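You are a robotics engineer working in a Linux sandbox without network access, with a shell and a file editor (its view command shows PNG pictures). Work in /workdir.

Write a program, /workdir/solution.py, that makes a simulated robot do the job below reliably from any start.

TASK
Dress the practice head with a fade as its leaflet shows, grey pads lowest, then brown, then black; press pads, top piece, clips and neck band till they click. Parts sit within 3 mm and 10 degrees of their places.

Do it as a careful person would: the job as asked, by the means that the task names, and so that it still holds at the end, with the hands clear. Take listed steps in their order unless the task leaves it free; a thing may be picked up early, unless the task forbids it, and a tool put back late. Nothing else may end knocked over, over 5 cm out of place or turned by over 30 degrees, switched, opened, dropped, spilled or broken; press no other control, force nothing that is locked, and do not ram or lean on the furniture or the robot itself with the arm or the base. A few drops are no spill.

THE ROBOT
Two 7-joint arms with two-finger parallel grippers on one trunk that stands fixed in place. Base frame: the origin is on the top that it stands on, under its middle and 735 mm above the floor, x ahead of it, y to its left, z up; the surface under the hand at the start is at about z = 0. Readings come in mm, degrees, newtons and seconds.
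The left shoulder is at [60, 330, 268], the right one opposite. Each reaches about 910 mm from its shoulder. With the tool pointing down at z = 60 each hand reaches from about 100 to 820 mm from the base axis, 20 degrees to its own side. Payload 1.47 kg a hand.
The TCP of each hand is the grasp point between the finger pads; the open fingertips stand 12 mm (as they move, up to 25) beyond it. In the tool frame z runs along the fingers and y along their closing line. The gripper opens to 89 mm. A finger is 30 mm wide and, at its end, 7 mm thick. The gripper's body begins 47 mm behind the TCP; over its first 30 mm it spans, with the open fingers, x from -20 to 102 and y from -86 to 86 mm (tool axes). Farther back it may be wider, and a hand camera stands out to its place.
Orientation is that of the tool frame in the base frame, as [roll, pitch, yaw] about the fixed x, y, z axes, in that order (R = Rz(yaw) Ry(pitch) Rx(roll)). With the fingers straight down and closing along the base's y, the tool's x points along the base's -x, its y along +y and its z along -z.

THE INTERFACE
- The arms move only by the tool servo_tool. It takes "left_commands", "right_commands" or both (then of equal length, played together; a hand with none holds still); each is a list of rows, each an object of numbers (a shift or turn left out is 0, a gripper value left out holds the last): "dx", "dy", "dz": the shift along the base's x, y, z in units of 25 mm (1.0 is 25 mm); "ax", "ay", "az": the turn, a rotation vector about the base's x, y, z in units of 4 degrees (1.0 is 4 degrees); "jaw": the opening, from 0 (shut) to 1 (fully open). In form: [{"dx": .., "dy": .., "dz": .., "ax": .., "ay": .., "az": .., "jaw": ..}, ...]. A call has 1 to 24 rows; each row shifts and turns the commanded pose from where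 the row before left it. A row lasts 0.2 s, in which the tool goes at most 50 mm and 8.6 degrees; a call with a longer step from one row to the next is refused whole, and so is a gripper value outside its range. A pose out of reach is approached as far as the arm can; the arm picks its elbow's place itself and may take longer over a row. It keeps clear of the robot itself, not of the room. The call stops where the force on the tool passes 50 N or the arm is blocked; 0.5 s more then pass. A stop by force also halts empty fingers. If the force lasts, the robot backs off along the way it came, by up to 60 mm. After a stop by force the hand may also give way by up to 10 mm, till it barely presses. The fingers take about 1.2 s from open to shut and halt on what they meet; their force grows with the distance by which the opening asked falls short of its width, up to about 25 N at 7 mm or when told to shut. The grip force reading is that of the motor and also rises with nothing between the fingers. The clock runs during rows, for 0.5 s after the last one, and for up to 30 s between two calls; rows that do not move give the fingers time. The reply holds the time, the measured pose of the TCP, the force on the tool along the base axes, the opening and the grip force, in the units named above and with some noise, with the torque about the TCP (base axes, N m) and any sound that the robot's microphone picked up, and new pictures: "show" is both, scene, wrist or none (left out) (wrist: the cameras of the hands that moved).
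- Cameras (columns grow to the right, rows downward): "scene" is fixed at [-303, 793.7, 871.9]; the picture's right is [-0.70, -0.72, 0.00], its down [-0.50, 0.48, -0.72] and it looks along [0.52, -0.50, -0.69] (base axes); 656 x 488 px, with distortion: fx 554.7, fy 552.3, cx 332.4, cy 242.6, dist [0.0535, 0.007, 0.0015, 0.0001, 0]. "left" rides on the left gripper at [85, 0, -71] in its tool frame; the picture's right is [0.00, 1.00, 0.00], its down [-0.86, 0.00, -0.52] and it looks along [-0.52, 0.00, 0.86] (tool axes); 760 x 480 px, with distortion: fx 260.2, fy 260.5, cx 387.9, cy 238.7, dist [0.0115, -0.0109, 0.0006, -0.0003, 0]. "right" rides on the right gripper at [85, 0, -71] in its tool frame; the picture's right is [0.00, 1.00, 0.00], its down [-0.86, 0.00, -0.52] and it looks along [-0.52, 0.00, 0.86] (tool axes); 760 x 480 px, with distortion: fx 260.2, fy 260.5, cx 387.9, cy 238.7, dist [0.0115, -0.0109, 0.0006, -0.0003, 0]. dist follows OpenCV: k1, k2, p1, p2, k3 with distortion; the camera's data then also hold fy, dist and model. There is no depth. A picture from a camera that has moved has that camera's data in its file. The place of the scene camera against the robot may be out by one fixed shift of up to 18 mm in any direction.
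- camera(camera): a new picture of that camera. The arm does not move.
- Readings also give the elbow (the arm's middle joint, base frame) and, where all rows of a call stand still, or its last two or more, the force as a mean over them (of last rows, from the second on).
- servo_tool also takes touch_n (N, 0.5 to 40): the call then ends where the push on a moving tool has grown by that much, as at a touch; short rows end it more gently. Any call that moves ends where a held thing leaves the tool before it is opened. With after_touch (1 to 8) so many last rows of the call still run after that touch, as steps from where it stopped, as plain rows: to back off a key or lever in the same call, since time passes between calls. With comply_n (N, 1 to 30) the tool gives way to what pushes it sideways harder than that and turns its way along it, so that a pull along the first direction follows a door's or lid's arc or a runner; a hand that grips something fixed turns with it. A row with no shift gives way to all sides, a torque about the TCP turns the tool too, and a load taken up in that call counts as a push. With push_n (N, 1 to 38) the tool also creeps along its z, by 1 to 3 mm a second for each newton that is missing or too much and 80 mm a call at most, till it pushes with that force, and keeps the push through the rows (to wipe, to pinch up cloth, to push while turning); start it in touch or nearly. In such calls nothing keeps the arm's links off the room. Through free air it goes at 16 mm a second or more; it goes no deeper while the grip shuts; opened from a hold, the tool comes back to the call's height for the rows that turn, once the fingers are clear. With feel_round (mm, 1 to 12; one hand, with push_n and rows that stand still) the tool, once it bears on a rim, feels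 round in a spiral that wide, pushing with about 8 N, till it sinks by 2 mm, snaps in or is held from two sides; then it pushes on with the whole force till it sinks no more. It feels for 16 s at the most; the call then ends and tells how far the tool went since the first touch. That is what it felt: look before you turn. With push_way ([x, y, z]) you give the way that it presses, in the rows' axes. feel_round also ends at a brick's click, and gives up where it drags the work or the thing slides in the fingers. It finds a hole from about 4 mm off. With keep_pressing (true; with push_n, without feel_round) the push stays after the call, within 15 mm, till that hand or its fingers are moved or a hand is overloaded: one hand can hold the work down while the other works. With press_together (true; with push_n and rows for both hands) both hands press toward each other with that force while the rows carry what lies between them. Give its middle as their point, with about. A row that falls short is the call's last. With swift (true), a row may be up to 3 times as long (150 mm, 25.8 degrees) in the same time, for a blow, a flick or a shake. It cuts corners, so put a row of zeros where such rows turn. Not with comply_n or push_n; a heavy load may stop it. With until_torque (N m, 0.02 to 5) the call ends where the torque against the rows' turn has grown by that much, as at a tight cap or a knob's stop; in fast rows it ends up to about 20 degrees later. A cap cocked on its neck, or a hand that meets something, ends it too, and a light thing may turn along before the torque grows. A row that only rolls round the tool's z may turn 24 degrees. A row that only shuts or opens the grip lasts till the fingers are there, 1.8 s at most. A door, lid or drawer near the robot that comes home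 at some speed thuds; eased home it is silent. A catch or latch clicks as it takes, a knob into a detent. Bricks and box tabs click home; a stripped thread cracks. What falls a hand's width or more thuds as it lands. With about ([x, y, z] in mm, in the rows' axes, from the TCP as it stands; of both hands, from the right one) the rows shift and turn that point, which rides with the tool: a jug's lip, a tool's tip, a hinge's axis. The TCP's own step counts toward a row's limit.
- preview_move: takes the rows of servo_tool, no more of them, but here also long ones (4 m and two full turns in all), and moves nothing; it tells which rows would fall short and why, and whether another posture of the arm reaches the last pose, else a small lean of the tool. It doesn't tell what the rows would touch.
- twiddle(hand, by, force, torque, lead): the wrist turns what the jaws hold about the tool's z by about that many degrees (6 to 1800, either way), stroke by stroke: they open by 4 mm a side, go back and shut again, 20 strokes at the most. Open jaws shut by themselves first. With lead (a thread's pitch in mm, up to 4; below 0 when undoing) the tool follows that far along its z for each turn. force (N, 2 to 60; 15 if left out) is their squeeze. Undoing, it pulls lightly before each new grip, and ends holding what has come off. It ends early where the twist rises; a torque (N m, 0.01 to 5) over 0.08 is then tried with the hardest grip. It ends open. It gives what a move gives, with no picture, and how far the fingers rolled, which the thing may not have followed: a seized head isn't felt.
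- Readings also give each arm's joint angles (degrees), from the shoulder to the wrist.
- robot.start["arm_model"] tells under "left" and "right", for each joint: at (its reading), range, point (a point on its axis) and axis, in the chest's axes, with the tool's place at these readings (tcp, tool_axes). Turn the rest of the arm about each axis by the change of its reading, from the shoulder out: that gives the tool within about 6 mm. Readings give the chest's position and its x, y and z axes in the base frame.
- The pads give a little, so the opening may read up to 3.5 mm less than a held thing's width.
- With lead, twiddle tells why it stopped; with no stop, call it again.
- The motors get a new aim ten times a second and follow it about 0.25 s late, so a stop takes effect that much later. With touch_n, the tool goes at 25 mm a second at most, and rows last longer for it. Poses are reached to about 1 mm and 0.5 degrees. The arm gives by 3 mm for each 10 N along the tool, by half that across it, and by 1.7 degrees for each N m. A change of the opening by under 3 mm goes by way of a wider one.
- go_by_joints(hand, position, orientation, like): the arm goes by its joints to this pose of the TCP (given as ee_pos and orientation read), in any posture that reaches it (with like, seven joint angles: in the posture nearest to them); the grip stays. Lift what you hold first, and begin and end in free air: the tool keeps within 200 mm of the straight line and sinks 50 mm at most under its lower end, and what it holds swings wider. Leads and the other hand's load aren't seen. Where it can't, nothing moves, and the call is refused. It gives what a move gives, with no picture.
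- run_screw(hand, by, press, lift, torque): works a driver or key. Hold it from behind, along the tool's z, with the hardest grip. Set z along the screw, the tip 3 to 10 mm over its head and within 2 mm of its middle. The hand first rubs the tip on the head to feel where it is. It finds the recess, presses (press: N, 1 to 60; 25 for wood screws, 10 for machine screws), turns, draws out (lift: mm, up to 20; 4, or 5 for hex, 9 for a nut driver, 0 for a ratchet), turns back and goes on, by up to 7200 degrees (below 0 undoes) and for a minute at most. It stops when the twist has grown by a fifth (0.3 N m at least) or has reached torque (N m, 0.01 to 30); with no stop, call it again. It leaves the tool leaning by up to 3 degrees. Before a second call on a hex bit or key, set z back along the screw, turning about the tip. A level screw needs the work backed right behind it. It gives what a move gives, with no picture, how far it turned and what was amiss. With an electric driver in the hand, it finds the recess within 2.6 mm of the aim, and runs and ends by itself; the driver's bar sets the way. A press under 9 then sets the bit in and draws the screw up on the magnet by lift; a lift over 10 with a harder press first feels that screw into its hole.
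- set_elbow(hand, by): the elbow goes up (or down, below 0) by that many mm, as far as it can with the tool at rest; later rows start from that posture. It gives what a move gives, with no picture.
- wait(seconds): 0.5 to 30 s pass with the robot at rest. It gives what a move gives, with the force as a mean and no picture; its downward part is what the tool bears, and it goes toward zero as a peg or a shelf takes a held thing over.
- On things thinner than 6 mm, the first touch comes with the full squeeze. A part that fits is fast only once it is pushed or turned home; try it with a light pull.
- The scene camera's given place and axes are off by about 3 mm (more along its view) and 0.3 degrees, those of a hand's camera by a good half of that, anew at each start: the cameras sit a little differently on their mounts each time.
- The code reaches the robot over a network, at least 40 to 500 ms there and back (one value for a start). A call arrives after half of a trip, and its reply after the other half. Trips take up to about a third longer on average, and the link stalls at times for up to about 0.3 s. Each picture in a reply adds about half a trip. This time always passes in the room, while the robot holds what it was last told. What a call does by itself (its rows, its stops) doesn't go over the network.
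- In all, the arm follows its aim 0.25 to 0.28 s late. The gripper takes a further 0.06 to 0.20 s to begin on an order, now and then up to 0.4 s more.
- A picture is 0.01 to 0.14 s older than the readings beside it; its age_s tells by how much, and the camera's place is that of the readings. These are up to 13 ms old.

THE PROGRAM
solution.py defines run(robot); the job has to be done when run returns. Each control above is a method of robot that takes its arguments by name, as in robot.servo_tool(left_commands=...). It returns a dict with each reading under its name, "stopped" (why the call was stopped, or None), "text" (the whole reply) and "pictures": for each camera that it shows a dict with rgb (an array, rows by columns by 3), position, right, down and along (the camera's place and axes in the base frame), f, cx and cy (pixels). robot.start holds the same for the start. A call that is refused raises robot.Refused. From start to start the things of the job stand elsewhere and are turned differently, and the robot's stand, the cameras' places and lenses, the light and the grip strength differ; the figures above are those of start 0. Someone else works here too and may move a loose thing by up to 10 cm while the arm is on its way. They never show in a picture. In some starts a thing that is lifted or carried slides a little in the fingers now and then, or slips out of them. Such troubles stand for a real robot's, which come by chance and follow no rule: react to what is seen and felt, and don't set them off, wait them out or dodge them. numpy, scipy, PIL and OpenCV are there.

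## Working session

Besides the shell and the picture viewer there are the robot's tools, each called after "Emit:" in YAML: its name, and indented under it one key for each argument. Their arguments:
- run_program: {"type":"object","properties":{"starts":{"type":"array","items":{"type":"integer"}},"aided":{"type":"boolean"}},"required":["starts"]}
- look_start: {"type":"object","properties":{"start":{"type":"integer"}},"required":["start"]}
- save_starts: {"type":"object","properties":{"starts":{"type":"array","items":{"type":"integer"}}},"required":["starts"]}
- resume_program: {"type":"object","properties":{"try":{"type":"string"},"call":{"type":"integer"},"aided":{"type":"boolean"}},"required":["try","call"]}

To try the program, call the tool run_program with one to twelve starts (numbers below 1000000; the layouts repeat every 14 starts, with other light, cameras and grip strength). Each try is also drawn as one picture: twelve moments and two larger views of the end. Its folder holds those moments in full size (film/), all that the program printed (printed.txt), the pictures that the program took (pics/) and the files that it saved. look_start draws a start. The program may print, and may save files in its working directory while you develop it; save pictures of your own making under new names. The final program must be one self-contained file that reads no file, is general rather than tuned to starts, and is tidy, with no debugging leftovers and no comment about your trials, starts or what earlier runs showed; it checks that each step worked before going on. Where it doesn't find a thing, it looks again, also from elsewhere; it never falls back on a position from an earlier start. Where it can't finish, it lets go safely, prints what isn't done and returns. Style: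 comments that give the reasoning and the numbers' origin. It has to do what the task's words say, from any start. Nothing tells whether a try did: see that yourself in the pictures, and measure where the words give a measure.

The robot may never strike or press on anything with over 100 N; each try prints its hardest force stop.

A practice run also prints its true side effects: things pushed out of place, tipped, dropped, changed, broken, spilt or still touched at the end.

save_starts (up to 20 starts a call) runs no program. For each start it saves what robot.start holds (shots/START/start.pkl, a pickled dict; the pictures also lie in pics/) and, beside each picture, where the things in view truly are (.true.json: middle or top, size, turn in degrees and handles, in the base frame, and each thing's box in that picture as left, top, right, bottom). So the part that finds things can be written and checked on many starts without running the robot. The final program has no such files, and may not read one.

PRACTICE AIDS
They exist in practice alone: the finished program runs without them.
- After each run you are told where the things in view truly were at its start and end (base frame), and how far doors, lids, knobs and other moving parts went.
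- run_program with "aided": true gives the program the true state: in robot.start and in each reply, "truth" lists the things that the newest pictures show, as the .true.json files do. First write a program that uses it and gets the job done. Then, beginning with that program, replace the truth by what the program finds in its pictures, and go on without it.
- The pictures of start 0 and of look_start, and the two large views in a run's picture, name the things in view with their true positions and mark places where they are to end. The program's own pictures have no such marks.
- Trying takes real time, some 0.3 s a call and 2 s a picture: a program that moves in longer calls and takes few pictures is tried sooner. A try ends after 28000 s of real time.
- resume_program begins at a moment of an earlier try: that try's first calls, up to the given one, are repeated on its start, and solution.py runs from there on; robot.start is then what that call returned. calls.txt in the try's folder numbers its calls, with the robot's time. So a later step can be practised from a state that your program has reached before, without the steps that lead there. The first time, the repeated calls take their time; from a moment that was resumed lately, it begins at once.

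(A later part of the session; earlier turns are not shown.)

View /workdir/v/a.jpg

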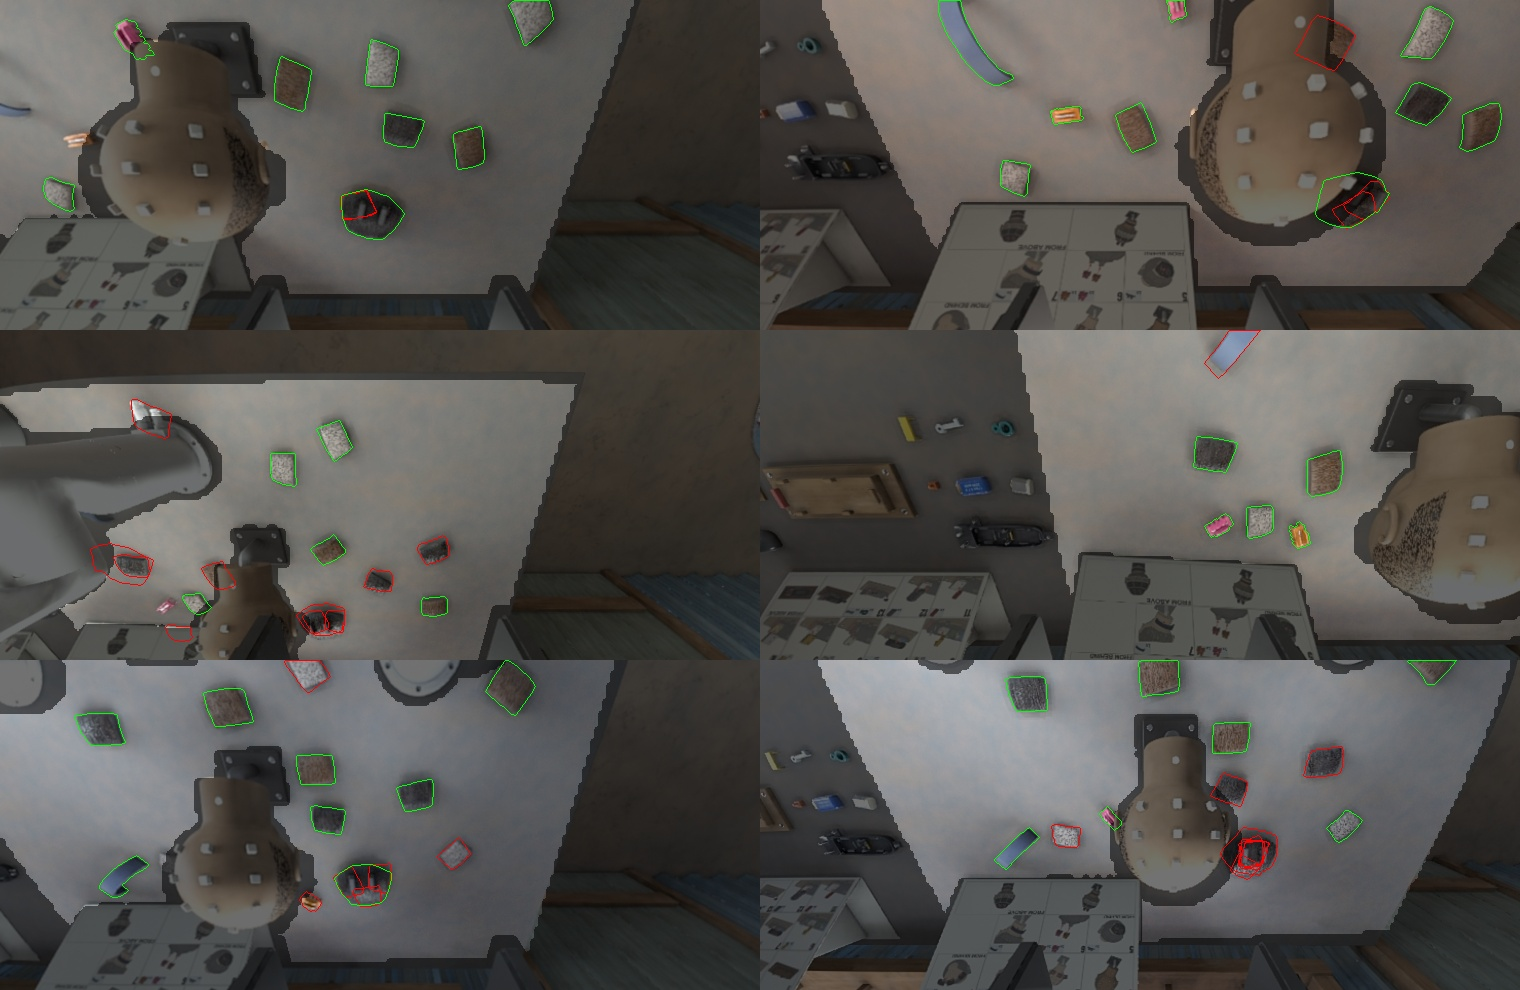

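```bash
cd /workdir && ls prog src && cat build.sh && wc -l prog/* src/* && cat prog/10_geometry.py prog/20_shapes.py prog/25_parts.py
```

```text
prog:
10_geometry.py
20_shapes.py
25_parts.py
30_camera.py
35_fit.py
40_head.py
60_arm.py
65_room.py
70_hand.py
75_table.py
80_plan.py

src:
a0.py
a1.py
a2.py
base0.py
e1.py
e2.py
e3.py
e4.py
e5.py
kin0.py
x0.py
cat prog/*.py > lib.py
   86 prog/10_geometry.py
   46 prog/20_shapes.py
  106 prog/25_parts.py
   92 prog/30_camera.py
   87 prog/35_fit.py
   85 prog/40_head.py
  111 prog/60_arm.py
   68 prog/65_room.py
  218 prog/70_hand.py
  167 prog/75_table.py
   30 prog/80_plan.py
   87 src/a0.py
    7 src/a1.py
   14 src/a2.py
   37 src/base0.py
   26 src/e1.py
   30 src/e2.py
   17 src/e3.py
   27 src/e4.py
   20 src/e5.py
   33 src/kin0.py
   51 src/x0.py
 1445 total
"""Dress the practice head: nine hair pads, the top piece, two claw clips and the neck band.

The hand cameras find the head by its studs and the parts by their outlines. Each part is then
picked up, looked at in the fingers, carried along a path checked against the head, the leaflet
and the robot itself, and pressed on till the microphone hears it snap.

Lengths are in mm, angles in degrees, forces in N; a pose is a 4 x 4 matrix in the base frame.
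"""
import itertools
import re

import cv2
import numpy as np
from scipy.ndimage import gaussian_filter1d
from scipy.spatial.transform import Rotation

norm = np.linalg.norm
HANDS = ("left", "right")


# ------------------------------------------------------------------------------------ geometry

def shift(x=0.0, y=0.0, z=0.0):
    pose = np.eye(4)
    pose[:3, 3] = x, y, z
    return pose


def turn(axis, degrees):
    """The turn about "x", "y" or "z"; an array of angles gives an array of poses."""
    angle = np.radians(degrees)
    i, j = {"x": (1, 2), "y": (2, 0), "z": (0, 1)}[axis]
    pose = np.zeros(np.shape(angle) + (4, 4)) + np.eye(4)
    pose[..., i, i] = pose[..., j, j] = np.cos(angle)
    pose[..., j, i] = np.sin(angle)
    pose[..., i, j] = -np.sin(angle)
    return pose


def nudge(six):
    """The pose of a shift and a rotation vector."""
    pose = shift(*six[:3])
    pose[:3, :3] = cv2.Rodrigues(np.radians(np.asarray(six[3:6], float)))[0]
    return pose


def six_of(pose):
    return np.r_[pose[:3, 3], Rotation.from_matrix(pose[:3, :3]).as_rotvec(degrees=True)]


def inverse(pose):
    return np.linalg.inv(pose)


def carry(pose, points):
    return np.asarray(points, float) @ pose[:3, :3].T + pose[:3, 3]


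def apart(a, b):
    """The distance and the angle between two poses."""
    six = six_of(inverse(a) @ b)
    return norm(six[:3]), norm(six[3:])


def heading(pose):
    return np.degrees(np.arctan2(pose[1, 0], pose[0, 0]))


def box(xs, ys, zs):
    return np.array(list(itertools.product(xs, ys, zs)), float)


def box_distance(points, low, high):
    """Signed distance from an axis-parallel box."""
    out = np.maximum(np.subtract(low, points), np.subtract(points, high))
    return norm(np.maximum(out, 0), axis=-1) + np.minimum(out.max(-1), 0)


def rod_distance(points, a, b):
    """Distance from the line segment a-b."""
    a, way = np.asarray(a, float), np.subtract(b, a)
    along = np.clip((points - a) @ way / (way @ way), 0, 1)
    return norm(points - a - along[..., None] * way, axis=-1)


DOWN = turn("y", 180)  # the tool's axes with the fingers straight down


# -------------------------------------------------------------------------------------- shapes
# The kit's dimensions, measured by triangulation. A shape is an array of convex pieces of eight
# corners each.

# The head's frame lies on the table under the middle of the skull, x toward the crown. The skull
# is a ball, bowed forward on a neck that is bolted to the table.
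SKULL_RADIUS = 89.0
SKULL = shift(z=134.0) @ turn("y", 68.0)  # z runs from the neck to the crown
ROWS = {"grey": -26.5, "brown": 0.0, "black": 27.0}  # the studs' latitudes
COLUMNS = (37.6, 0.0, -37.6)  # and longitudes
CROWN = 63.7  # the latitude of the top piece's stud


def on_skull(latitude, longitude, radius=SKULL_RADIUS):
    """A frame on the skull: z outward, y toward the crown."""
    return (SKULL @ turn("z", -90 - longitude) @ turn("x", 90 - latitude) @ shift(z=radius))


STUD_FRAMES = [on_skull(lat, lon) for lat in ROWS.values() for lon in COLUMNS] + [on_skull(CROWN, 0)]
STUD = box((-5.6, 5.6), (-5.6, 5.6), (-0.8, 6.4))

# The leaflet stands like a tent. Its frame lies in the middle of its front edge, x to the back.
LEAFLET_FACE = (140.0, 210.0, 265.0)  # the face's upper left corner
LEAFLET_DEPTH = 193.0
# The workplace in the head's frame: the table's edges, and where another job's things begin.
TABLE_X, TABLE_LEFT, NEXT_JOB = (-445.0, 345.0), 608.0, -590.0


def tip_length(gap):
    """How far the fingertips stand beyond the TCP: they swing on 55 mm links, from 12 mm when
    open to 25 mm at a gap of 18."""
    return np.sqrt(55.0 ** 2 - (gap / 2 - 9) ** 2) - 30.0


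def gripper_pieces(gap):
    """What the hand camera sees of its own gripper, in the tool frame."""
    tip, inner = tip_length(gap), gap / 2
    pieces = [box((-30, 33), (-54, 54), (-66, -46))]
    for side in (-1, 1):
        pieces += [box((-16, 16), side * np.array([inner, inner + 7.5]), (tip - 40, tip)),
                   box((-9, 9), side * np.array([inner + 5, inner + 13]), (tip - 44, tip - 9)),
                   box((-15, 15), side * np.array([inner, inner + 20]), (tip - 62, tip - 37)),
                   box((-12, 12), side * np.array([inner + 8, inner + 48]), (tip - 76, tip - 48))]
    return np.array(pieces)


def cells(lattice):
    """The convex pieces between the rows and columns of a two-layer lattice of points."""
    rows, columns = lattice.shape[:2]
    return np.array([lattice[i:i + 2, j:j + 2].reshape(8, 3)
                     for i in range(rows - 1) for j in range(columns - 1)])


def shell(directions, thickness, flare):
    """A patch of hair that lies on the skull in these directions from its middle; its top is
    its underside, raised and scaled by `flare`."""
    under = directions / norm(directions, axis=-1, keepdims=True) * 90.5 - [0, 0, SKULL_RADIUS]
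    return cells(np.stack([under, under * flare + [0, 0, thickness]], 2))


def direction(latitude, longitude, stud):
    """A direction from the skull's middle, in the frame of the middle stud at latitude `stud`."""
    return carry(inverse(on_skull(stud, 0, 0)), on_skull(latitude, longitude, 1)[:3, 3])


def pad_pieces(colour, thickness, flare):
    """A pad fills its cell of the studs' grid, with straight edges from corner to corner."""
    row = ROWS[colour]
    lower, upper = (np.linspace(direction(row + lat, 18, row), direction(row + lat, -18, row), 7)
                    for lat in (-12.5, 12.5))
    return shell(np.linspace(lower, upper, 5), thickness, flare)


TUFTS = {"orange": shift(-20.3, -0.4, 32.7), "pink": shift(20.3, -0.4, 32.7)}  # the clips' places


def top_pieces():
    corners = np.array([direction(42.8, lon, CROWN) for lon in (55.9, 17.9, -17.9, -55.9)])
    back = np.array([np.interp(np.linspace(0, 3, 10), range(4), c) for c in corners.T]).T
    front = np.linspace([-0.357, 0.592, 0.723], [0.357, 0.592, 0.723], 10)
    tufts = [carry(tuft, box((-4.5, 4.5), (-16, 16), (-22, -1))) for tuft in TUFTS.values()]
    return np.concatenate([shell(np.linspace(back, front, 8), 9.5, (1.11, 1.095, 0.8)), tufts])


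def clip_pieces():
    pieces = [box((-8.4, 8.4), (-20.7, 20.7), (0, 2.3))]
    for side in (-1, 1):
        wing, teeth = side * np.array([4.4, 6.4]), side * np.array([5.9, 8.4])
        pieces.append(np.r_[box(wing, (-17, 17), [2.3]), box(wing, (-10, 10), [16])])
        pieces += [box(teeth, (y - 2.2, y + 2.2), (-12.6, 0)) for y in np.linspace(-18, 18, 5)]
    return np.array(pieces)


def band_pieces():
    angle = np.radians(np.linspace(-94.3, 94.3, 17))[:, None, None]
    radius, y = np.array([47.8, 52.6]), np.array([[-12.6], [12.6]])
    return cells(np.stack(np.broadcast_arrays(radius * np.sin(angle), y,
                                              radius * np.cos(angle) - 48), -1))


class Grasp:
    """A way to hold a part: the fingers close on `width`, their tips level with `spot`. The hand
    is turned by `yaw` about the part's z and leans by `lean` about its closing line."""

    def __init__(self, width, spot, yaw, lean, mounts):
        self.width, self.lean = width, lean
        self.mounts = mounts  # False: good only to move the part across the table
        # A leaning finger holds with its lower corner, so that is brought nearer to the spot.
        pivot = np.clip(0.4 * lean, -9, 9)
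        dip = (15 - abs(pivot)) * abs(np.sin(np.radians(lean)))
        self.tool = (shift(*spot) @ shift(z=dip) @ turn("z", yaw) @ turn("y", lean)
                     @ shift(x=-pivot) @ DOWN @ shift(z=-tip_length(width)))
        self.opening = min(width + 14, 88)


def grasps(width, spot, closing, mounting_lean=-1):
    """All grasps that close along one of a part's axes, "x" or "y"."""
    return [Grasp(width, spot, yaw + 90 * (closing == "x"), lean, abs(lean) <= mounting_lean)
            for lean in (0, 12, -12, 24, -24, 36, -36, 50, -50) for yaw in (0, 180)]


class Kind:
    """A kind of part. Its frame lies where it meets its stud or tuft: z outward, y toward the
    crown. `lying` is that frame when the part lies on the table."""

    def __init__(self, name, pieces, lying, symmetric, ways):
        self.name, self.pieces, self.lying = name, pieces, lying
        self.symmetric, self.grasps = symmetric, ways
        self.low, self.high = pieces.min((0, 1)), pieces.max((0, 1))
        # For the planner: one 10 mm ball for each 16 mm cube that holds the middle of a piece.
        middles = pieces.mean(1)
        cube = np.unique(np.round(middles / 16), axis=0, return_inverse=True)[1].ravel()
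        self.balls = np.array([[*middles[cube == k].mean(0), 10] for k in range(cube.max() + 1)])


# Pads are held across their rows, where at most the thinner row below is in the fingers' way:
# the tips stay just above that row's top. Likewise the band's tips stay above the neck.
KINDS = {kind.name: kind for kind in (
    Kind("grey", pad_pieces("grey", 9.3, (1.03, 1.025, 1.35)), shift(z=4.5) @ turn("x", 1.3), False,
         grasps(43, (0, -2, -1), "y", 36) + grasps(58, (0, 2, -1.5), "x")),
    Kind("brown", pad_pieces("brown", 13.2, (1.08, 1.07, 1.1)), shift(z=5.2), True,
         grasps(47, (0, 0, 7.5), "y", 12) + grasps(47, (0, 0, 0), "y") + grasps(63, (0, 0, -1), "x")),
    Kind("black", pad_pieces("black", 15.3, (1.145, 1.065, 1.05)), shift(z=4.5) @ turn("x", -1.3), False,
         grasps(49, (0, 2, 11.5), "y", 12) + grasps(49, (0, 2, 1), "y") + grasps(62, (0, -2, 0), "x")),
    Kind("top", top_pieces(), shift(z=17.3) @ turn("x", 6.4), False, grasps(50, (0, 0, 17), "x", 36)),
    *(Kind(name, clip_pieces(), shift(z=12.8), True,
           grasps(17, (0, 0, -5), "x", 36) + grasps(42, (0, 0, -6), "y")) for name in TUFTS),
    Kind("band", band_pieces(), shift(z=52), True,
         grasps(26, (0, 0, 0.5), "y", 12) + grasps(26, (0, 0, -8), "y")))}
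NECK = on_skull(0, 0, 48.5) @ shift(y=-108.3)  # the band's place
```

```bash
cd /workdir && cat prog/30_camera.py prog/35_fit.py prog/40_head.py
```

```text
# ------------------------------------------------------------------------------------ pictures

# A hand camera in its tool frame, from the robot's data; columns: right, down, along, place.
MOUNT = np.array([[0, -0.856, -0.517, 85], [1, 0, 0, 0], [0, -0.517, 0.856, -71], [0, 0, 0, 1.0]])


class View:
    """A picture with its camera; `skew` is how the camera truly sits against its given place."""

    def __init__(self, picture, skew=np.eye(4), gap=None):
        self.rgb = np.asarray(picture["rgb"], np.float32)
        self.focal = np.array([picture["f"], picture.get("fy", picture["f"])])
        self.middle = np.array([picture["cx"], picture["cy"]])
        self.dist = np.array(picture.get("dist", np.zeros(5)), float)
        self.given = shift(*picture["position"])
        axes = np.column_stack([picture["right"], picture["down"], picture["along"]])
        self.given[:3, :3] = Rotation.from_matrix(axes).as_matrix()
        self.pose = self.given @ skew
        self.tool = self.given @ inverse(MOUNT)
        self.gap = gap  # the fingers' opening; None for the fixed camera

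    @property
    def place(self):
        return self.pose[:3, 3]

    def project(self, points, pose=None):
        local = carry(inverse(self.pose if pose is None else pose), points)
        # Points behind the camera or far off its axis are kept outside the picture: the
        # distortion polynomial would fold them back into it.
        xy = local[..., :2] / np.maximum(local[..., 2:], 1e-3)
        xy = xy / np.maximum(1, norm(xy, axis=-1, keepdims=True) / 2.0)
        x, y = xy[..., 0], xy[..., 1]
        k1, k2, p1, p2, k3 = self.dist
        rr = x * x + y * y
        radial = 1 + rr * (k1 + rr * (k2 + rr * k3))
        bent = np.stack([x * radial + 2 * p1 * x * y + p2 * (rr + 2 * x * x),
                         y * radial + 2 * p2 * x * y + p1 * (rr + 2 * y * y)], -1)
        return bent * self.focal + self.middle

    def rays(self, pixels):
        """The unit directions in which these pixels look."""
        flat = (np.asarray(pixels, float).reshape(-1, 1, 2) - self.middle) / self.focal
        flat = cv2.undistortPoints(flat, np.eye(3), self.dist)[:, 0]
        ways = np.c_[flat, np.ones(len(flat))] @ self.pose[:3, :3].T
        return ways / norm(ways, axis=1, keepdims=True)

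    def at_height(self, pixel, height):
        way = self.rays(pixel)[0]
        return self.place + way * (height - self.place[2]) / way[2]

    def shadow(self, pieces, grow=0):
        """The mask of the pixels that these convex pieces cover."""
        mask = np.zeros(self.rgb.shape[:2], np.uint8)
        for piece in pieces:
            if carry(inverse(self.pose), piece)[:, 2].max() > 0:
                hull = cv2.convexHull(np.round(self.project(piece)).astype(np.int32))
                cv2.fillConvexPoly(mask, hull, 1)
        return cv2.dilate(mask, disc(grow)) if grow else mask

    def own_hand(self, grow=3):
        """The pixels that the camera's own gripper covers."""
        pieces = [] if self.gap is None else carry(self.tool, gripper_pieces(self.gap))
        return self.shadow(pieces, grow)


def disc(radius):
    return cv2.getStructuringElement(cv2.MORPH_ELLIPSE, (2 * radius + 1,) * 2)


def blur(image, sigma):
    return cv2.GaussianBlur(image, (0, 0), sigma)


def sample(image, pixels, outside=0):
    pixels = np.asarray(pixels, np.float32)
    return cv2.remap(image, pixels[..., 0], pixels[..., 1], cv2.INTER_LINEAR,
                     borderValue=(outside,) * 3)


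class Grid:
    """A map of a level rectangle: rows run along the base's x, columns along its y."""

    def __init__(self, low, high, step):
        self.low, self.step = np.array(low, float), step
        self.xy = np.stack(np.meshgrid(np.arange(low[0], high[0], step),
                                       np.arange(low[1], high[1], step), indexing="ij"), -1)
        self.shape = self.xy.shape[:2]

    def at(self, height):
        return np.dstack([self.xy, np.full(self.shape, float(height))])


# ---------------------------------------------------------------------------- fitting outlines

def outline(view, pieces, pose, spacing=2.0):
    """Points along the silhouette of a shape that stands at a pose, in the shape's own frame,
    with the outward normals there in the picture."""
    flat = view.project(carry(pose, pieces))
    origin, far = flat.min((0, 1)) - 3, flat.max((0, 1)) + 3
    zoom = min(4.0, 1500 / (far - origin).max())
    mask = np.zeros(np.ceil((far - origin) * zoom).astype(int)[::-1], np.uint8)
    edges = []
    for index, corners in enumerate(flat):
        hull = cv2.convexHull(corners.astype(np.float32), returnPoints=False).ravel()
        cv2.fillConvexPoly(mask, np.round((corners[hull] - origin) * zoom).astype(np.int32), 1)
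        edges.append(np.c_[np.full(len(hull), index), hull, np.roll(hull, -1)])
    piece, a, b = np.concatenate(edges).T
    way = flat[piece, b] - flat[piece, a]
    ends = np.cumsum(norm(way, axis=1))
    marks = np.arange(spacing / 2, ends[-1], spacing)
    edge = np.searchsorted(ends, marks)
    piece, a, b, way = piece[edge], a[edge], b[edge], way[edge]
    length = norm(way, axis=1, keepdims=True)
    share = 1 - (ends[edge] - marks)[:, None] / length
    normals = way[:, ::-1] * [1, -1] / length
    # A piece's edge belongs to the silhouette where no other piece lies just outside it.
    beyond = np.round((flat[piece, a] + share * way - origin) * zoom + 1.8 * normals).astype(int)
    free = mask[beyond[:, 1], beyond[:, 0]] == 0
    points = pieces[piece, a] * (1 - share) + pieces[piece, b] * share
    return points[free], normals[free]


def profiles(image, pixels, normals, reach):
    """The picture along each normal, from inside to outside, in quarter pixels."""
    steps = np.arange(-reach, reach + 0.01, 0.25)
    return steps, sample(image, pixels[:, None] + normals[:, None] * steps[:, None], np.nan)


def steepest_fall(image, pixels, normals, reach, least):
    """Where along each normal the picture falls most; NaN if by under `least` per pixel."""
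    steps, values = profiles(image, pixels, normals, reach)
    fall = -4 * gaussian_filter1d(values, 2, axis=1, order=1, mode="nearest")
    at = np.nan_to_num(fall).argmax(1)
    return np.where((fall.max(1) > least) & (abs(steps[at]) < reach - 0.6), steps[at], np.nan)


def outermost_edge(slope, pixels, normals, reach):
    """Where along each normal the outermost sharp edge lies. Hair is full of edges and the table
    has none; a shadow's border is told apart by being as steep 2 px farther out."""
    steps, values = profiles(slope, pixels, normals, reach + 1.5)
    values = gaussian_filter1d(values, 1.5, axis=1, mode="nearest")
    here = values[:, 1:-8]
    jump = here - values[:, 9:]
    peak = ((here >= values[:, :-9]) & (here > values[:, 2:-7])
            & (jump > np.maximum(0.03, 0.3 * jump.max(1, keepdims=True))))
    return np.where(peak.any(1), np.where(peak, steps[1:-8], -np.inf).max(1), np.nan)


class Edges:
    """Points of a shape, each with the edge in a picture that it should fall on."""

    def __init__(self, view, pose, points, normals, find):
        pixels = view.project(carry(pose, points))
        offsets = find(pixels, normals) if len(points) else np.zeros(0)
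        found = np.isfinite(offsets)
        self.view, self.sought = view, len(points)
        self.points, self.normals = points[found], normals[found]
        self.pixels = (pixels + normals * offsets[:, None])[found]

    def misses(self, pose, camera=None):
        """How many pixels the points lie outside their edges, with the shape at this pose."""
        pixels = self.view.project(carry(pose, self.points), camera)
        return ((pixels - self.pixels) * self.normals).sum(1)


def adjust(misses, values, spread, softness):
    """Robust Gauss-Newton steps. `spread` is how far each value is expected to be from zero;
    misses of more than `softness` pixels count less and less."""
    spread = np.maximum(spread, 1e-4)
    for _ in range(3):
        now = misses(values)
        slopes = np.array([misses(values + step) - now for step in 0.01 * np.eye(len(values))])
        slopes /= 0.01
        weighed = slopes / (softness ** 2 + now ** 2)
        values = values - np.linalg.solve(weighed @ slopes.T + np.diag(spread ** -2.0),
                                          weighed @ now + values / spread ** 2)
    return values


# ---------------------------------------------------------------------------- finding the head

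def spot_head(views):
    """The head's pose to a few mm, and how clearly it showed: the place and heading at which
    the most studs fall on white spots in tan skin."""
    grid = Grid((0, -900), (900, 900), 2.0)
    tops = np.array([carry(frame, [0, 0, 5.0]) for frame in STUD_FRAMES[:9]])
    layers = np.zeros((len(tops),) + grid.shape, np.float32)
    for view in views:
        for layer, top in zip(layers, tops):
            flat = sample(blur(view.rgb, 0.7), view.project(grid.at(top[2])))
            red, blue = flat[..., 0] + 8, flat[..., 2] + 8
            # Opening with a disc wider than a stud (11 mm) leaves the skin round it.
            whiter = cv2.morphologyEx(blue / red, cv2.MORPH_TOPHAT, disc(5))
            lighter = cv2.morphologyEx(np.log(blue), cv2.MORPH_TOPHAT, disc(5))
            skin = blue / red - whiter < 0.8
            spot = np.clip(whiter / 0.25, 0, 1) * np.clip(lighter / 0.4, 0, 1) * skin
            np.maximum(layer, blur(spot.astype(np.float32), 1.5), out=layer)
    best = (0.0, None)
    for yaw in range(-180, 180, 3):
        steps = np.round(carry(turn("z", yaw), tops)[:, :2] / grid.step).astype(int)
        votes = sum(np.roll(layer, -step, (0, 1)) for layer, step in zip(layers, steps))
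        cell = np.unravel_index(votes.argmax(), grid.shape)
        if votes[cell] / len(tops) > best[0]:
            best = (votes[cell] / len(tops), shift(*grid.xy[cell]) @ turn("z", yaw))
    return best[1], best[0]


def measure_head(views, head):
    """Fit the studs' edges in one hand's views from several sides. That gives the head's pose
    and the camera's skew together, and the share of the edges that fit within a pixel."""
    # The head stands level on the table; the camera's spread is that given for the robot.
    spread = np.array([5, 5, 0.4, 0.02, 0.02, 5, 1.7, 1.7, 2.5, 0.2, 0.2, 0.2])
    values = np.zeros(12)
    for reach in (5, 4, 3, 3):
        pose, edges = head @ nudge(values), []
        for view in views:
            view.pose = view.given @ nudge(values[6:])
            eye = carry(inverse(pose), view.place)
            studs = [carry(frame, STUD) for frame in STUD_FRAMES
                     if frame[:3, 2] @ (eye - frame[:3, 3]) > 0.5 * norm(eye - frame[:3, 3])]
            pale = view.rgb[..., 2] - view.rgb[..., 0]  # white on tan, whatever the shading
            if studs:
                edges.append(Edges(view, pose, *outline(view, np.array(studs), pose),
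                                   lambda at, normals: steepest_fall(pale, at, normals, reach, 5)))

        def misses(trial):
            return np.concatenate([e.misses(head @ nudge(trial), e.view.given @ nudge(trial[6:]))
                                   for e in edges])

        values = adjust(misses, values, spread, reach / 5)
    share = (abs(misses(values)) < 1).sum() / sum(e.sought for e in edges)
    return head @ nudge(values), nudge(values[6:]), share


def spot_leaflet(views, head):
    """The pose at which the leaflet's white margin stands out most from what lies round it."""
    grid = Grid(head[:2, 3] - [600, 850], head[:2, 3] + [600, 850], 4.0)
    depth, half, height = LEAFLET_FACE
    # Pairs of points just inside and outside the rim, as (share of the way up the face, y).
    pairs = [((up, side * (half - 6)), (up, side * (half + 8)))
             for up in (0.2, 0.4, 0.6, 0.8) for side in (-1, 1)]
    pairs += [((inner, y), (outer, y)) for inner, outer in ((0.02, -0.03), (0.98, 1.03))
              for y in np.linspace(10 - half, half - 10, 5)]
    maps = {}
    for view in views:
        white = np.where(view.own_hand(), np.nan, np.log(view.rgb.min(2) + 10))
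        for up in {point[0] for pair in pairs for point in pair}:
            maps.setdefault(up, []).append(sample(white, view.project(grid.at(up * height)), np.nan))

    def seen_at(point, yaw):
        step = carry(turn("z", yaw), [point[0] * depth, point[1], 0])[:2] / grid.step
        return np.roll(maps[point[0]], -np.round(step).astype(int), (1, 2))

    ours = carry(inverse(head), grid.at(0))[..., 1] > NEXT_JOB  # that job has a leaflet too
    best = (-np.inf, None)
    for yaw in heading(head) + np.arange(-60, 61, 2):
        votes = ours * sum(np.nansum(np.clip(seen_at(a, yaw) - seen_at(b, yaw), -0.3, 0.6), 0)
                           for a, b in pairs)
        cell = np.unravel_index(votes.argmax(), grid.shape)
        if votes[cell] > best[0]:
            best = (votes[cell], shift(*grid.xy[cell]) @ turn("z", yaw))
    return best[1]
```

```bash
cd /workdir && cat prog/60_arm.py prog/65_room.py prog/70_hand.py
```

```text
# ---------------------------------------------------------------------------------- kinematics

# Link lengths, as in robot.start["arm_model"]: shoulder to elbow, elbow to wrist, wrist to TCP.
UPPER_ARM = np.array([52.5, 0, 293.0])
FOREARM = np.array([-77.5, 0, 342.5])
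WRIST = np.array([-76.0, 0, 247.0])

# Balls that cover the arm: link, centre in that link's frame, radius. Link 0 is the column.
ARM_BALLS = np.array([
    (0, 0, 0, -268, 66), (0, 0, 0, -225, 52), (0, 0, 0, -185, 52), (0, 0, 0, -145, 52),
    (0, 0, 0, -100, 54), (0, 0, 0, -50, 58), (1, 0, -20, 0, 58),
    (2, 0, 60, 0, 56), (2, 0, 62, 50, 54), (2, 0, 58, 100, 54), (2, 0, 0, 115, 50),
    (2, 0, 0, 165, 48), (3, 0, 0, 215, 48), (3, 15, 10, 260, 52), (3, 52, 20, 293, 56),
    (4, 0, -55, 0, 54), (4, -40, -55, 45, 52), (4, -75, -48, 88, 52), (4, -77, 0, 100, 48),
    (4, -77, 0, 150, 46), (5, 0, 0, -140, 46), (5, 20, 0, -95, 44), (5, 20, 20, -50, 44),
    (5, 0, 35, 0, 44), (6, 0, -35, 0, 48), (6, -40, -20, 0, 52), (6, -76, 0, -10, 44),
    (6, -76, 0, 35, 44), (6, -76, 0, 75, 44)], float)
BALL_LINK = ARM_BALLS[:, 0].astype(int)


def hand_balls(gap):
    """Balls that cover the gripper and its camera in the tool frame, the last 20 mm of the
    fingers left out: those go where the work is."""
    tip, inner = tip_length(gap), gap / 2
    balls = [(86, 0, -86, 24), (55, 0, -105, 16), (-40, 0, -100, 26)]
    for side in (-1, 1):
        balls += [(0, 14 * side, -135, 38), (3, 20 * side, -100, 36), (5, 26 * side, -70, 29),
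                  (0, (inner + 30) * side, tip - 77, 16), (0, (inner + 17) * side, tip - 56, 17),
                  (0, (inner + 2) * side, tip - 36, 17)]
    return np.array(balls, float)


def wrap(degrees):
    return (degrees + 180) % 360 - 180


class Arm:
    """One arm's geometry. The left arm is the right one's mirror image, so its odd joints read
    the other way round; joint angles are kept here with the right arm's signs."""

    def __init__(self, start, hand):
        model = start["arm_model"][hand]
        odd = np.sign(model["axis"][0][2])
        self.sign = np.array([odd, 1, odd, 1, odd, 1, odd])
        self.base = shift(*np.add(start["chest position"], model["point"][0]))
        self.low, self.high = np.array(model["range"]).T
        self.cover = np.c_[ARM_BALLS[:, 1:4] * [1, odd, 1], np.ones(len(ARM_BALLS))]

    def frames(self, joints):
        """The frames of the column, the six links and the tool, for each row of joint angles."""
        q = np.atleast_2d(joints).T
        steps = (turn("z", q[0]), turn("y", q[1]), turn("z", q[2]),
                 shift(*UPPER_ARM) @ turn("y", q[3]), shift(*FOREARM) @ turn("z", q[4]),
                 turn("y", q[5]), shift(*WRIST) @ turn("z", q[6] + 180))
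        first = np.broadcast_to(self.base, steps[0].shape)
        return np.stack(list(itertools.accumulate(steps, np.matmul, initial=first)), 1)

    def balls(self, joints, on_tool):
        """Centres and radii of the arm's balls, followed by those given in the tool frame."""
        frames = self.frames(joints)
        arm = (frames[:, BALL_LINK, :3] @ self.cover[..., None])[..., 0]
        hand = on_tool[:, :3] @ frames[:, 7, :3, :3].transpose(0, 2, 1) + frames[:, 7, None, :3, 3]
        return np.concatenate([arm, hand], 1), np.r_[ARM_BALLS[:, 4], on_tool[:, 3]]

    def slack(self, joints):
        """How far the tightest joint is from its end."""
        return np.minimum(joints - self.low, self.high - joints).min(-1)

    def postures(self, pose):
        """The postures that reach a pose. With the last joint fixed the wrist's place is known
        and the other six follow in closed form, so that joint is swept."""
        q7 = np.repeat(np.arange(-172.0, 173, 2), 2)
        link6 = pose @ turn("z", -q7 - 180) @ shift(*-WRIST)
        reach = link6[:, :3, 3] - self.base[:3, 3]
        upper, fore = norm(UPPER_ARM), norm(FOREARM)
        with np.errstate(invalid="ignore"):
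            bend = np.arccos(((reach ** 2).sum(1) - upper ** 2 - fore ** 2) / (2 * upper * fore))
            q4 = np.degrees(bend + np.arcsin(UPPER_ARM[0] / upper) - np.arcsin(FOREARM[0] / fore))
            in4 = FOREARM + turn("y", -q4)[:, :3, :3] @ UPPER_ARM
            in6 = np.einsum("nij,ni->nj", link6[:, :3, :3], reach)
            spread = np.arccos(in4[:, 2] / np.hypot(in6[:, 0], in6[:, 2]))
        q6 = np.degrees(np.arctan2(-in6[:, 0], in6[:, 2]) + spread * np.resize([1, -1], len(q7)))
        in5 = np.einsum("nij,nj->ni", turn("y", q6)[:, :3, :3], in6)
        q5 = np.degrees(np.arctan2(0, in4[:, 0]) - np.arctan2(in5[:, 1], in5[:, 0]))
        link3 = link6 @ turn("y", -q6) @ turn("z", -q5) @ turn("y", -q4)
        q1 = np.degrees(np.arctan2(link3[:, 1, 2], link3[:, 0, 2]))
        q2 = np.degrees(np.arccos(np.clip(link3[:, 2, 2], -1, 1)))
        q3 = np.degrees(np.arctan2(link3[:, 2, 1], -link3[:, 2, 0]))
        joints = wrap(np.r_[np.c_[q1, q2, q3, q4, q5, q6, q7],
                            np.c_[q1 + 180, -q2, q3 + 180, q4, q5, q6, q7]])
        return joints[self.slack(joints) > 3]

    def follow(self, joints, poses):
        """The postures that the arm passes when the tool goes through these nearby poses with
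        the least joint motion, for several first postures at once. NaN: it can't follow."""
        joints, passed = np.atleast_2d(joints).copy(), []
        for pose in poses:
            for _ in range(3):
                frames = self.frames(joints)
                tool = frames[:, 7]
                axes = np.stack([frames[:, j + 1, :3, 2 - j % 2] for j in range(7)], 1)
                levers = tool[:, None, :3, 3] - frames[:, 1:, :3, 3]
                jacobian = np.concatenate([np.cross(axes, levers) / 300, axes], -1)
                twist = np.cross(tool[:, :3, :3], pose[:3, :3], axis=-2).sum(-1) / 2
                error = np.c_[(pose[:3, 3] - tool[:, :3, 3]) / 300, twist]
                gram = jacobian.transpose(0, 2, 1) @ jacobian + 1e-4 * np.eye(6)
                joints += np.degrees(jacobian @ np.linalg.solve(gram, error[..., None]))[..., 0]
            passed.append(np.where(norm(error, axis=1, keepdims=True) < 0.002, joints, np.nan))
        return np.stack(passed, 1)


# ------------------------------------------------------------------------------------ the room

class Part:
    """A loose part and where it was last seen."""

    def __init__(self, kind, pose):
        self.kind, self.pose = kind, pose
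        self.failures = 0

    def distance(self, points):
        return box_distance(carry(inverse(self.pose), points), self.kind.low, self.kind.high)


def head_distance(points):
    """Distance from the head with its hair and its stand, for points in the head's frame."""
    skull = carry(inverse(SKULL), points)
    ear = np.stack([points[..., 0], abs(points[..., 1]), points[..., 2]], -1)
    return np.min([
        norm(skull, axis=-1) - SKULL_RADIUS,
        np.maximum(norm(skull - [0, 0, 9], axis=-1) - 103, skull[..., 0] + 30),  # hair
        norm(skull - [25, 0, -45], axis=-1) - 62,  # jaw
        np.maximum(rod_distance(skull, (0, 0, 0), (0, 0, -140)) - 50, -137 - skull[..., 2]),  # neck
        rod_distance(ear, (0, 82, 100), (28, 80, 112)) - 20,
        rod_distance(points, (-147, 0, 0), (-147, 0, 88)) - 13,  # post
        box_distance(points, (-178, -52, 0), (-93, 52, 9))], 0)  # foot plate


def leaflet_distance(points):
    depth, half, height = LEAFLET_FACE
    face = (points[..., 2] * depth - points[..., 0] * height) / np.hypot(depth, height)
    return np.maximum(face, box_distance(points, (0, -half, 0), (LEAFLET_DEPTH, half, height)))


class Room:
    """What the arms have to keep clear of, apart from the table and each other."""

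    def __init__(self):
        self.head = self.leaflet = None
        self.parts = []

    def fixed_distance(self, points):
        # The camera mast between the arms: its foot, its bracket and its pole.
        gaps = [rod_distance(points, (0, 0, 0), (0, 0, 60)) - 55,
                box_distance(points, (-135, -35, 85), (95, 35, 130)),
                rod_distance(points, (-10, 0, 120), (-230, 0, 1000)) - 25]
        if self.head is not None:
            local = carry(inverse(self.head), points)
            gaps += [head_distance(local), TABLE_X[1] + 10 - local[..., 0],  # the wall
                     box_distance(local, (100, -2000, 0), (400, NEXT_JOB, 280)),
                     box_distance(local, (-250, -2000, 0), (400, NEXT_JOB - 20, 70))]
        if self.leaflet is not None:
            gaps.append(leaflet_distance(carry(inverse(self.leaflet), points)) - 3)
        else:
            gaps.append(points[..., 2] - LEAFLET_FACE[2] + 300 * (points[..., 0] < 160))
        return np.min(gaps, 0)

    def distance(self, points, ignore=None):
        """`ignore` is what the hand works on: a loose part, or "head" for its tufts and clips."""
        gaps = self.fixed_distance(points)
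        if self.head is not None and ignore != "head":
            crown = carry(inverse(self.head @ STUD_FRAMES[-1]), points)
            gaps = np.minimum(gaps, box_distance(crown, (-29, -26, 0), (29, 16, 45)))
        low = points[..., 2] < 150
        others = [part.distance(points[low]) for part in self.parts if part is not ignore]
        gaps[low] = np.min([gaps[low], *others], 0)
        return gaps


# -------------------------------------------------------------------------------------- moving

class Trouble(Exception):
    """A step didn't work; the job looks again and goes on from what it finds."""


def tip_balls(gap):
    """Balls that cover the last 20 mm of the fingers."""
    tip, inner = tip_length(gap), gap / 2
    return np.array([(x, (inner + r) * side, tip - back, r) for side in (-1, 1)
                     for x, back, r in ((-5, 4, 4), (5, 4, 4), (-8, 15, 7), (8, 15, 7))])


def leg(a, b):
    """Postures every 2 degrees along the straight way between two."""
    return np.linspace(a, b, int(abs(b - a).max() / 2) + 2)


class Planner:
    """Chooses one arm's postures and ways."""

    MARGIN = 18.0  # kept on the way: it covers the balls' fit and the arm's lag

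    def __init__(self, start, name, room):
        self.name, self.room, self.arm = name, room, Arm(start, name)
        self.other = None
        self.joints = np.array(start[name + "_joint angles"]) * self.arm.sign
        # At rest the arm is folded and points outward, off the work.
        self.rest = np.array([115 * np.sign(self.arm.base[1, 3]), -20, 0, 115, 0, 85, 0.0])
        self.random = np.random.default_rng(0)

    def clearance(self, joints, gap, load=None, ignore=None, other=None):
        """The least distance from anything, for each posture. `load` are more balls on the tool;
        `other` is the other arm's posture, its rest if left out."""
        on_tool = hand_balls(gap) if load is None else np.r_[hand_balls(gap), load]
        centres, radii = self.arm.balls(joints, on_tool)
        link = np.r_[BALL_LINK, np.full(len(on_tool), 7)]
        theirs, their_radii = self.other.arm.balls(self.other.rest if other is None else other,
                                                   np.r_[hand_balls(88), tip_balls(88)])

        def between(mine, places, sizes):
            a = centres[:, mine]
            square = ((a ** 2).sum(-1)[:, :, None] + (places ** 2).sum(-1)[:, None]
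                      - 2 * a @ places.transpose(0, 2, 1))
            return (np.sqrt(abs(square)) - radii[mine, None] - sizes).min((1, 2))

        moving, trunk, upper = link >= 2, link <= 1, (link == 2) | (link == 3)
        room = np.minimum(self.room.distance(centres[:, moving], ignore), centres[:, moving, 2])
        return np.min([(room - radii[moving]).min(1), between(moving, theirs, their_radii),
                       between(link >= 5, centres[:, trunk], radii[trunk]),
                       between(link >= 6, centres[:, upper], radii[upper])], 0)

    def station(self, poses, gap, ignore=None):
        """The best posture at the last of these poses for working at the first, with its merit;
        None if there is none."""
        starts = self.arm.postures(poses[0])
        if len(starts):
            starts = starts[self.clearance(starts, gap, ignore=ignore) > 0]
        if not len(starts):
            return None
        ways = self.arm.follow(starts[::1 + len(starts) // 60], poses)
        ways = ways[np.isfinite(ways).all((1, 2))]
        if not len(ways):
            return None
        clear = self.clearance(ways.reshape(-1, 7), gap, ignore=ignore).reshape(len(ways), -1)
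        slack = self.arm.slack(ways).min(1)
        # A stretched elbow or wrist makes the joints race; a low elbow drifts into things.
        stretch = np.minimum(ways[..., 3] - 30, abs(ways[..., 5])).min(1)
        elbow = self.arm.frames(ways[:, 0])[:, 4, 2, 3]
        merit = (np.minimum(clear.min(1), 20) + 0.3 * np.minimum(clear[:, -1], 50)
                 + 0.4 * np.minimum(slack, 30) + 0.3 * np.minimum(stretch, 20) + elbow / 50 - 64)
        merit[(clear.min(1) < 0) | (slack < 5)] = -np.inf
        best = np.argmax(merit - abs(ways[:, -1] - self.joints).max(1) / 40)
        return (ways[best, -1], merit[best]) if np.isfinite(merit[best]) else None

    def route(self, goal, gap, load):
        """Postures from here to the goal between which the joints can go straight."""
        ends = np.array([self.joints, goal])

        def clear(joints):
            return self.clearance(joints, gap, load, other=self.other.joints)

        at_ends = clear(ends) - 1

        def free(joints):
            # The ends may be tighter than the margin, so it builds up away from them.
            away = abs(joints[:, None] - ends).max(-1)
            return clear(joints) >= np.minimum((at_ends + away).min(1), self.MARGIN)

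        def open_leg(a, b):
            return free(leg(a, b)[::6]).all() and free(leg(a, b)).all()

        if open_leg(*ends):
            return [goal]
        # Two trees of stops grow from the ends, the shortest detours first, till they meet.
        trees = [[[ends[0]]], [[ends[1]]]]
        for spread in (15, 30, 45, 60, 80, 80):
            stops = (ends[0] + self.random.random((200, 1)) * (ends[1] - ends[0])
                     + self.random.normal(0, spread, (200, 7)))
            stops = stops[(self.arm.slack(stops) > 8) & free(stops)]
            for stop in sorted(stops, key=lambda q: norm(q - ends, axis=1).sum())[:60]:
                joined = []
                for tree in trees:
                    nearest = sorted(tree[1:], key=lambda way: norm(way[-1] - stop))[:2]
                    way = next((w for w in tree[:1] + nearest if open_leg(w[-1], stop)), None)
                    if way:
                        tree.append(way + [stop])
                        joined.append(way)
                if len(joined) == 2:
                    return joined[0][1:] + [stop] + joined[1][::-1]
        raise Trouble(f"no free way for the {self.name} arm")

    def direct(self, goal):
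        """Whether go_by_joints may take the straight way there: it wants the tool within 200 mm
        of the straight line and 50 mm at most under its lower end."""
        tools = self.arm.frames(leg(self.joints, goal))[:, 7, :3, 3]
        bow = norm(tools - np.linspace(tools[0], tools[-1], len(tools)), axis=1).max()
        return bow < 170 and tools[[0, -1], 2].min() - tools[:, 2].min() < 35


class Hand(Planner):
    """One arm with its gripper and camera."""

    def __init__(self, robot, name, room):
        super().__init__(robot.start, name, room)
        self.robot = robot
        self.skew = np.eye(4)  # how the camera truly sits
        self.head = None  # the head's pose as this hand measured it
        self.load = np.zeros((0, 4))  # balls round what it holds
        self.heard = []
        # The TCP's reading and the camera's place differ by a steady millimetre; everything is
        # measured with the camera, so its frame is used.
        tool = View(robot.start["pictures"][name]).tool
        self.bias = tool[:3, 3] - robot.start[name + "_ee_pos"]
        self.note(robot.start)
        self.aim = self.pose

    def note(self, reply):
        def read(what):
            return np.array(reply[f"{self.name}_{what}"], float)

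        self.pose = shift(*(read("ee_pos") + self.bias))
        self.pose[:3, :3] = Rotation.from_euler("xyz", read("orientation"), degrees=True).as_matrix()
        self.joints = read("joint angles") * self.arm.sign
        self.force, self.gap = read("ft_force"), float(read("finger_gap"))
        self.stopped, self.text = reply.get("stopped"), reply.get("text", "")
        for line in re.findall(r"heard: (.*)", self.text):
            self.heard += re.findall(r"snap|click|pop|thud", line)

    def servo(self, rows, **options):
        self.note(self.robot.servo_tool(**{self.name + "_commands": rows}, **options))

    def move(self, *stages, gap=None, hold=0, **options):
        """Straight lines through stages of (pose, mm per row). True if it got to the end."""
        rows, aims = [], [self.aim]
        for pose, pace in stages:
            first = aims[-1]
            way = pose[:3, 3] - first[:3, 3]
            twist = six_of(pose @ inverse(first))[3:]
            count = int(max(1, np.ceil(norm(way) / pace), np.ceil(norm(twist) / 6)))
            row = dict(zip(("dx", "dy", "dz", "ax", "ay", "az"),
                           (np.r_[way / 25, twist / 4] / count).tolist()))
            rows += [row if gap is None else {**row, "jaw": gap / 89}] * count
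            aims.append(pose)
        rows += [{"dx": 0.0}] * hold
        for first in range(0, len(rows), 24):
            self.servo(rows[first:first + 24], **options)
            if self.stopped or "out of reach" in self.text:
                self.aim = self.pose
                if "row's line" in self.text:  # after a touch the aim stays on the line
                    way = way / norm(way)
                    self.aim = shift(*way * (way @ (self.pose - aims[-1])[:3, 3])) @ aims[-1]
                return False
        self.aim = aims[-1]
        return True

    def grip(self, gap):
        self.servo([{"jaw": gap / 89}])

    def travel(self, goal):
        """Go to a posture by a free way. The other arm makes room first."""
        if abs(goal - self.rest).max() > 1:
            self.other.park()
        for _ in range(4):
            stops = self.route(goal, self.gap, np.r_[tip_balls(self.gap), self.load])
            if all(self.go(stop) for stop in stops):
                return
        raise Trouble(f"the {self.name} arm refused the way")

    def go(self, goal, halvings=3):
        """One leg by the joints, in halves if it is too long for one call. False if refused."""
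        if self.direct(goal):
            pose = self.arm.frames(goal)[0, 7]
            angles = Rotation.from_matrix(pose[:3, :3]).as_euler("xyz", degrees=True)
            try:
                self.note(self.robot.go_by_joints(
                    hand=self.name, position=(pose[:3, 3] - self.bias).tolist(),
                    orientation=angles.tolist(), like=(goal * self.arm.sign).tolist()))
            except self.robot.Refused:
                print("REFUSED", self.joints, goal)  #DEV
                pass
            else:
                self.aim = self.pose if self.stopped else pose
                if self.stopped:
                    raise Trouble(f"the {self.name} arm stopped: {self.stopped}")
                if abs(self.joints - goal).max() > 12: print("POSTURE", self.joints, goal)  #DEV
                return True
        return (halvings > 0 and self.go((self.joints + goal) / 2, halvings - 1)
                and self.go(goal, halvings - 1))

    def park(self):
        if apart(self.pose, self.arm.frames(self.rest)[0, 7])[0] > 20:
            self.travel(self.rest)

    def look(self):
        return View(self.robot.camera(camera=self.name)["pictures"][self.name], self.skew, self.gap)
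```

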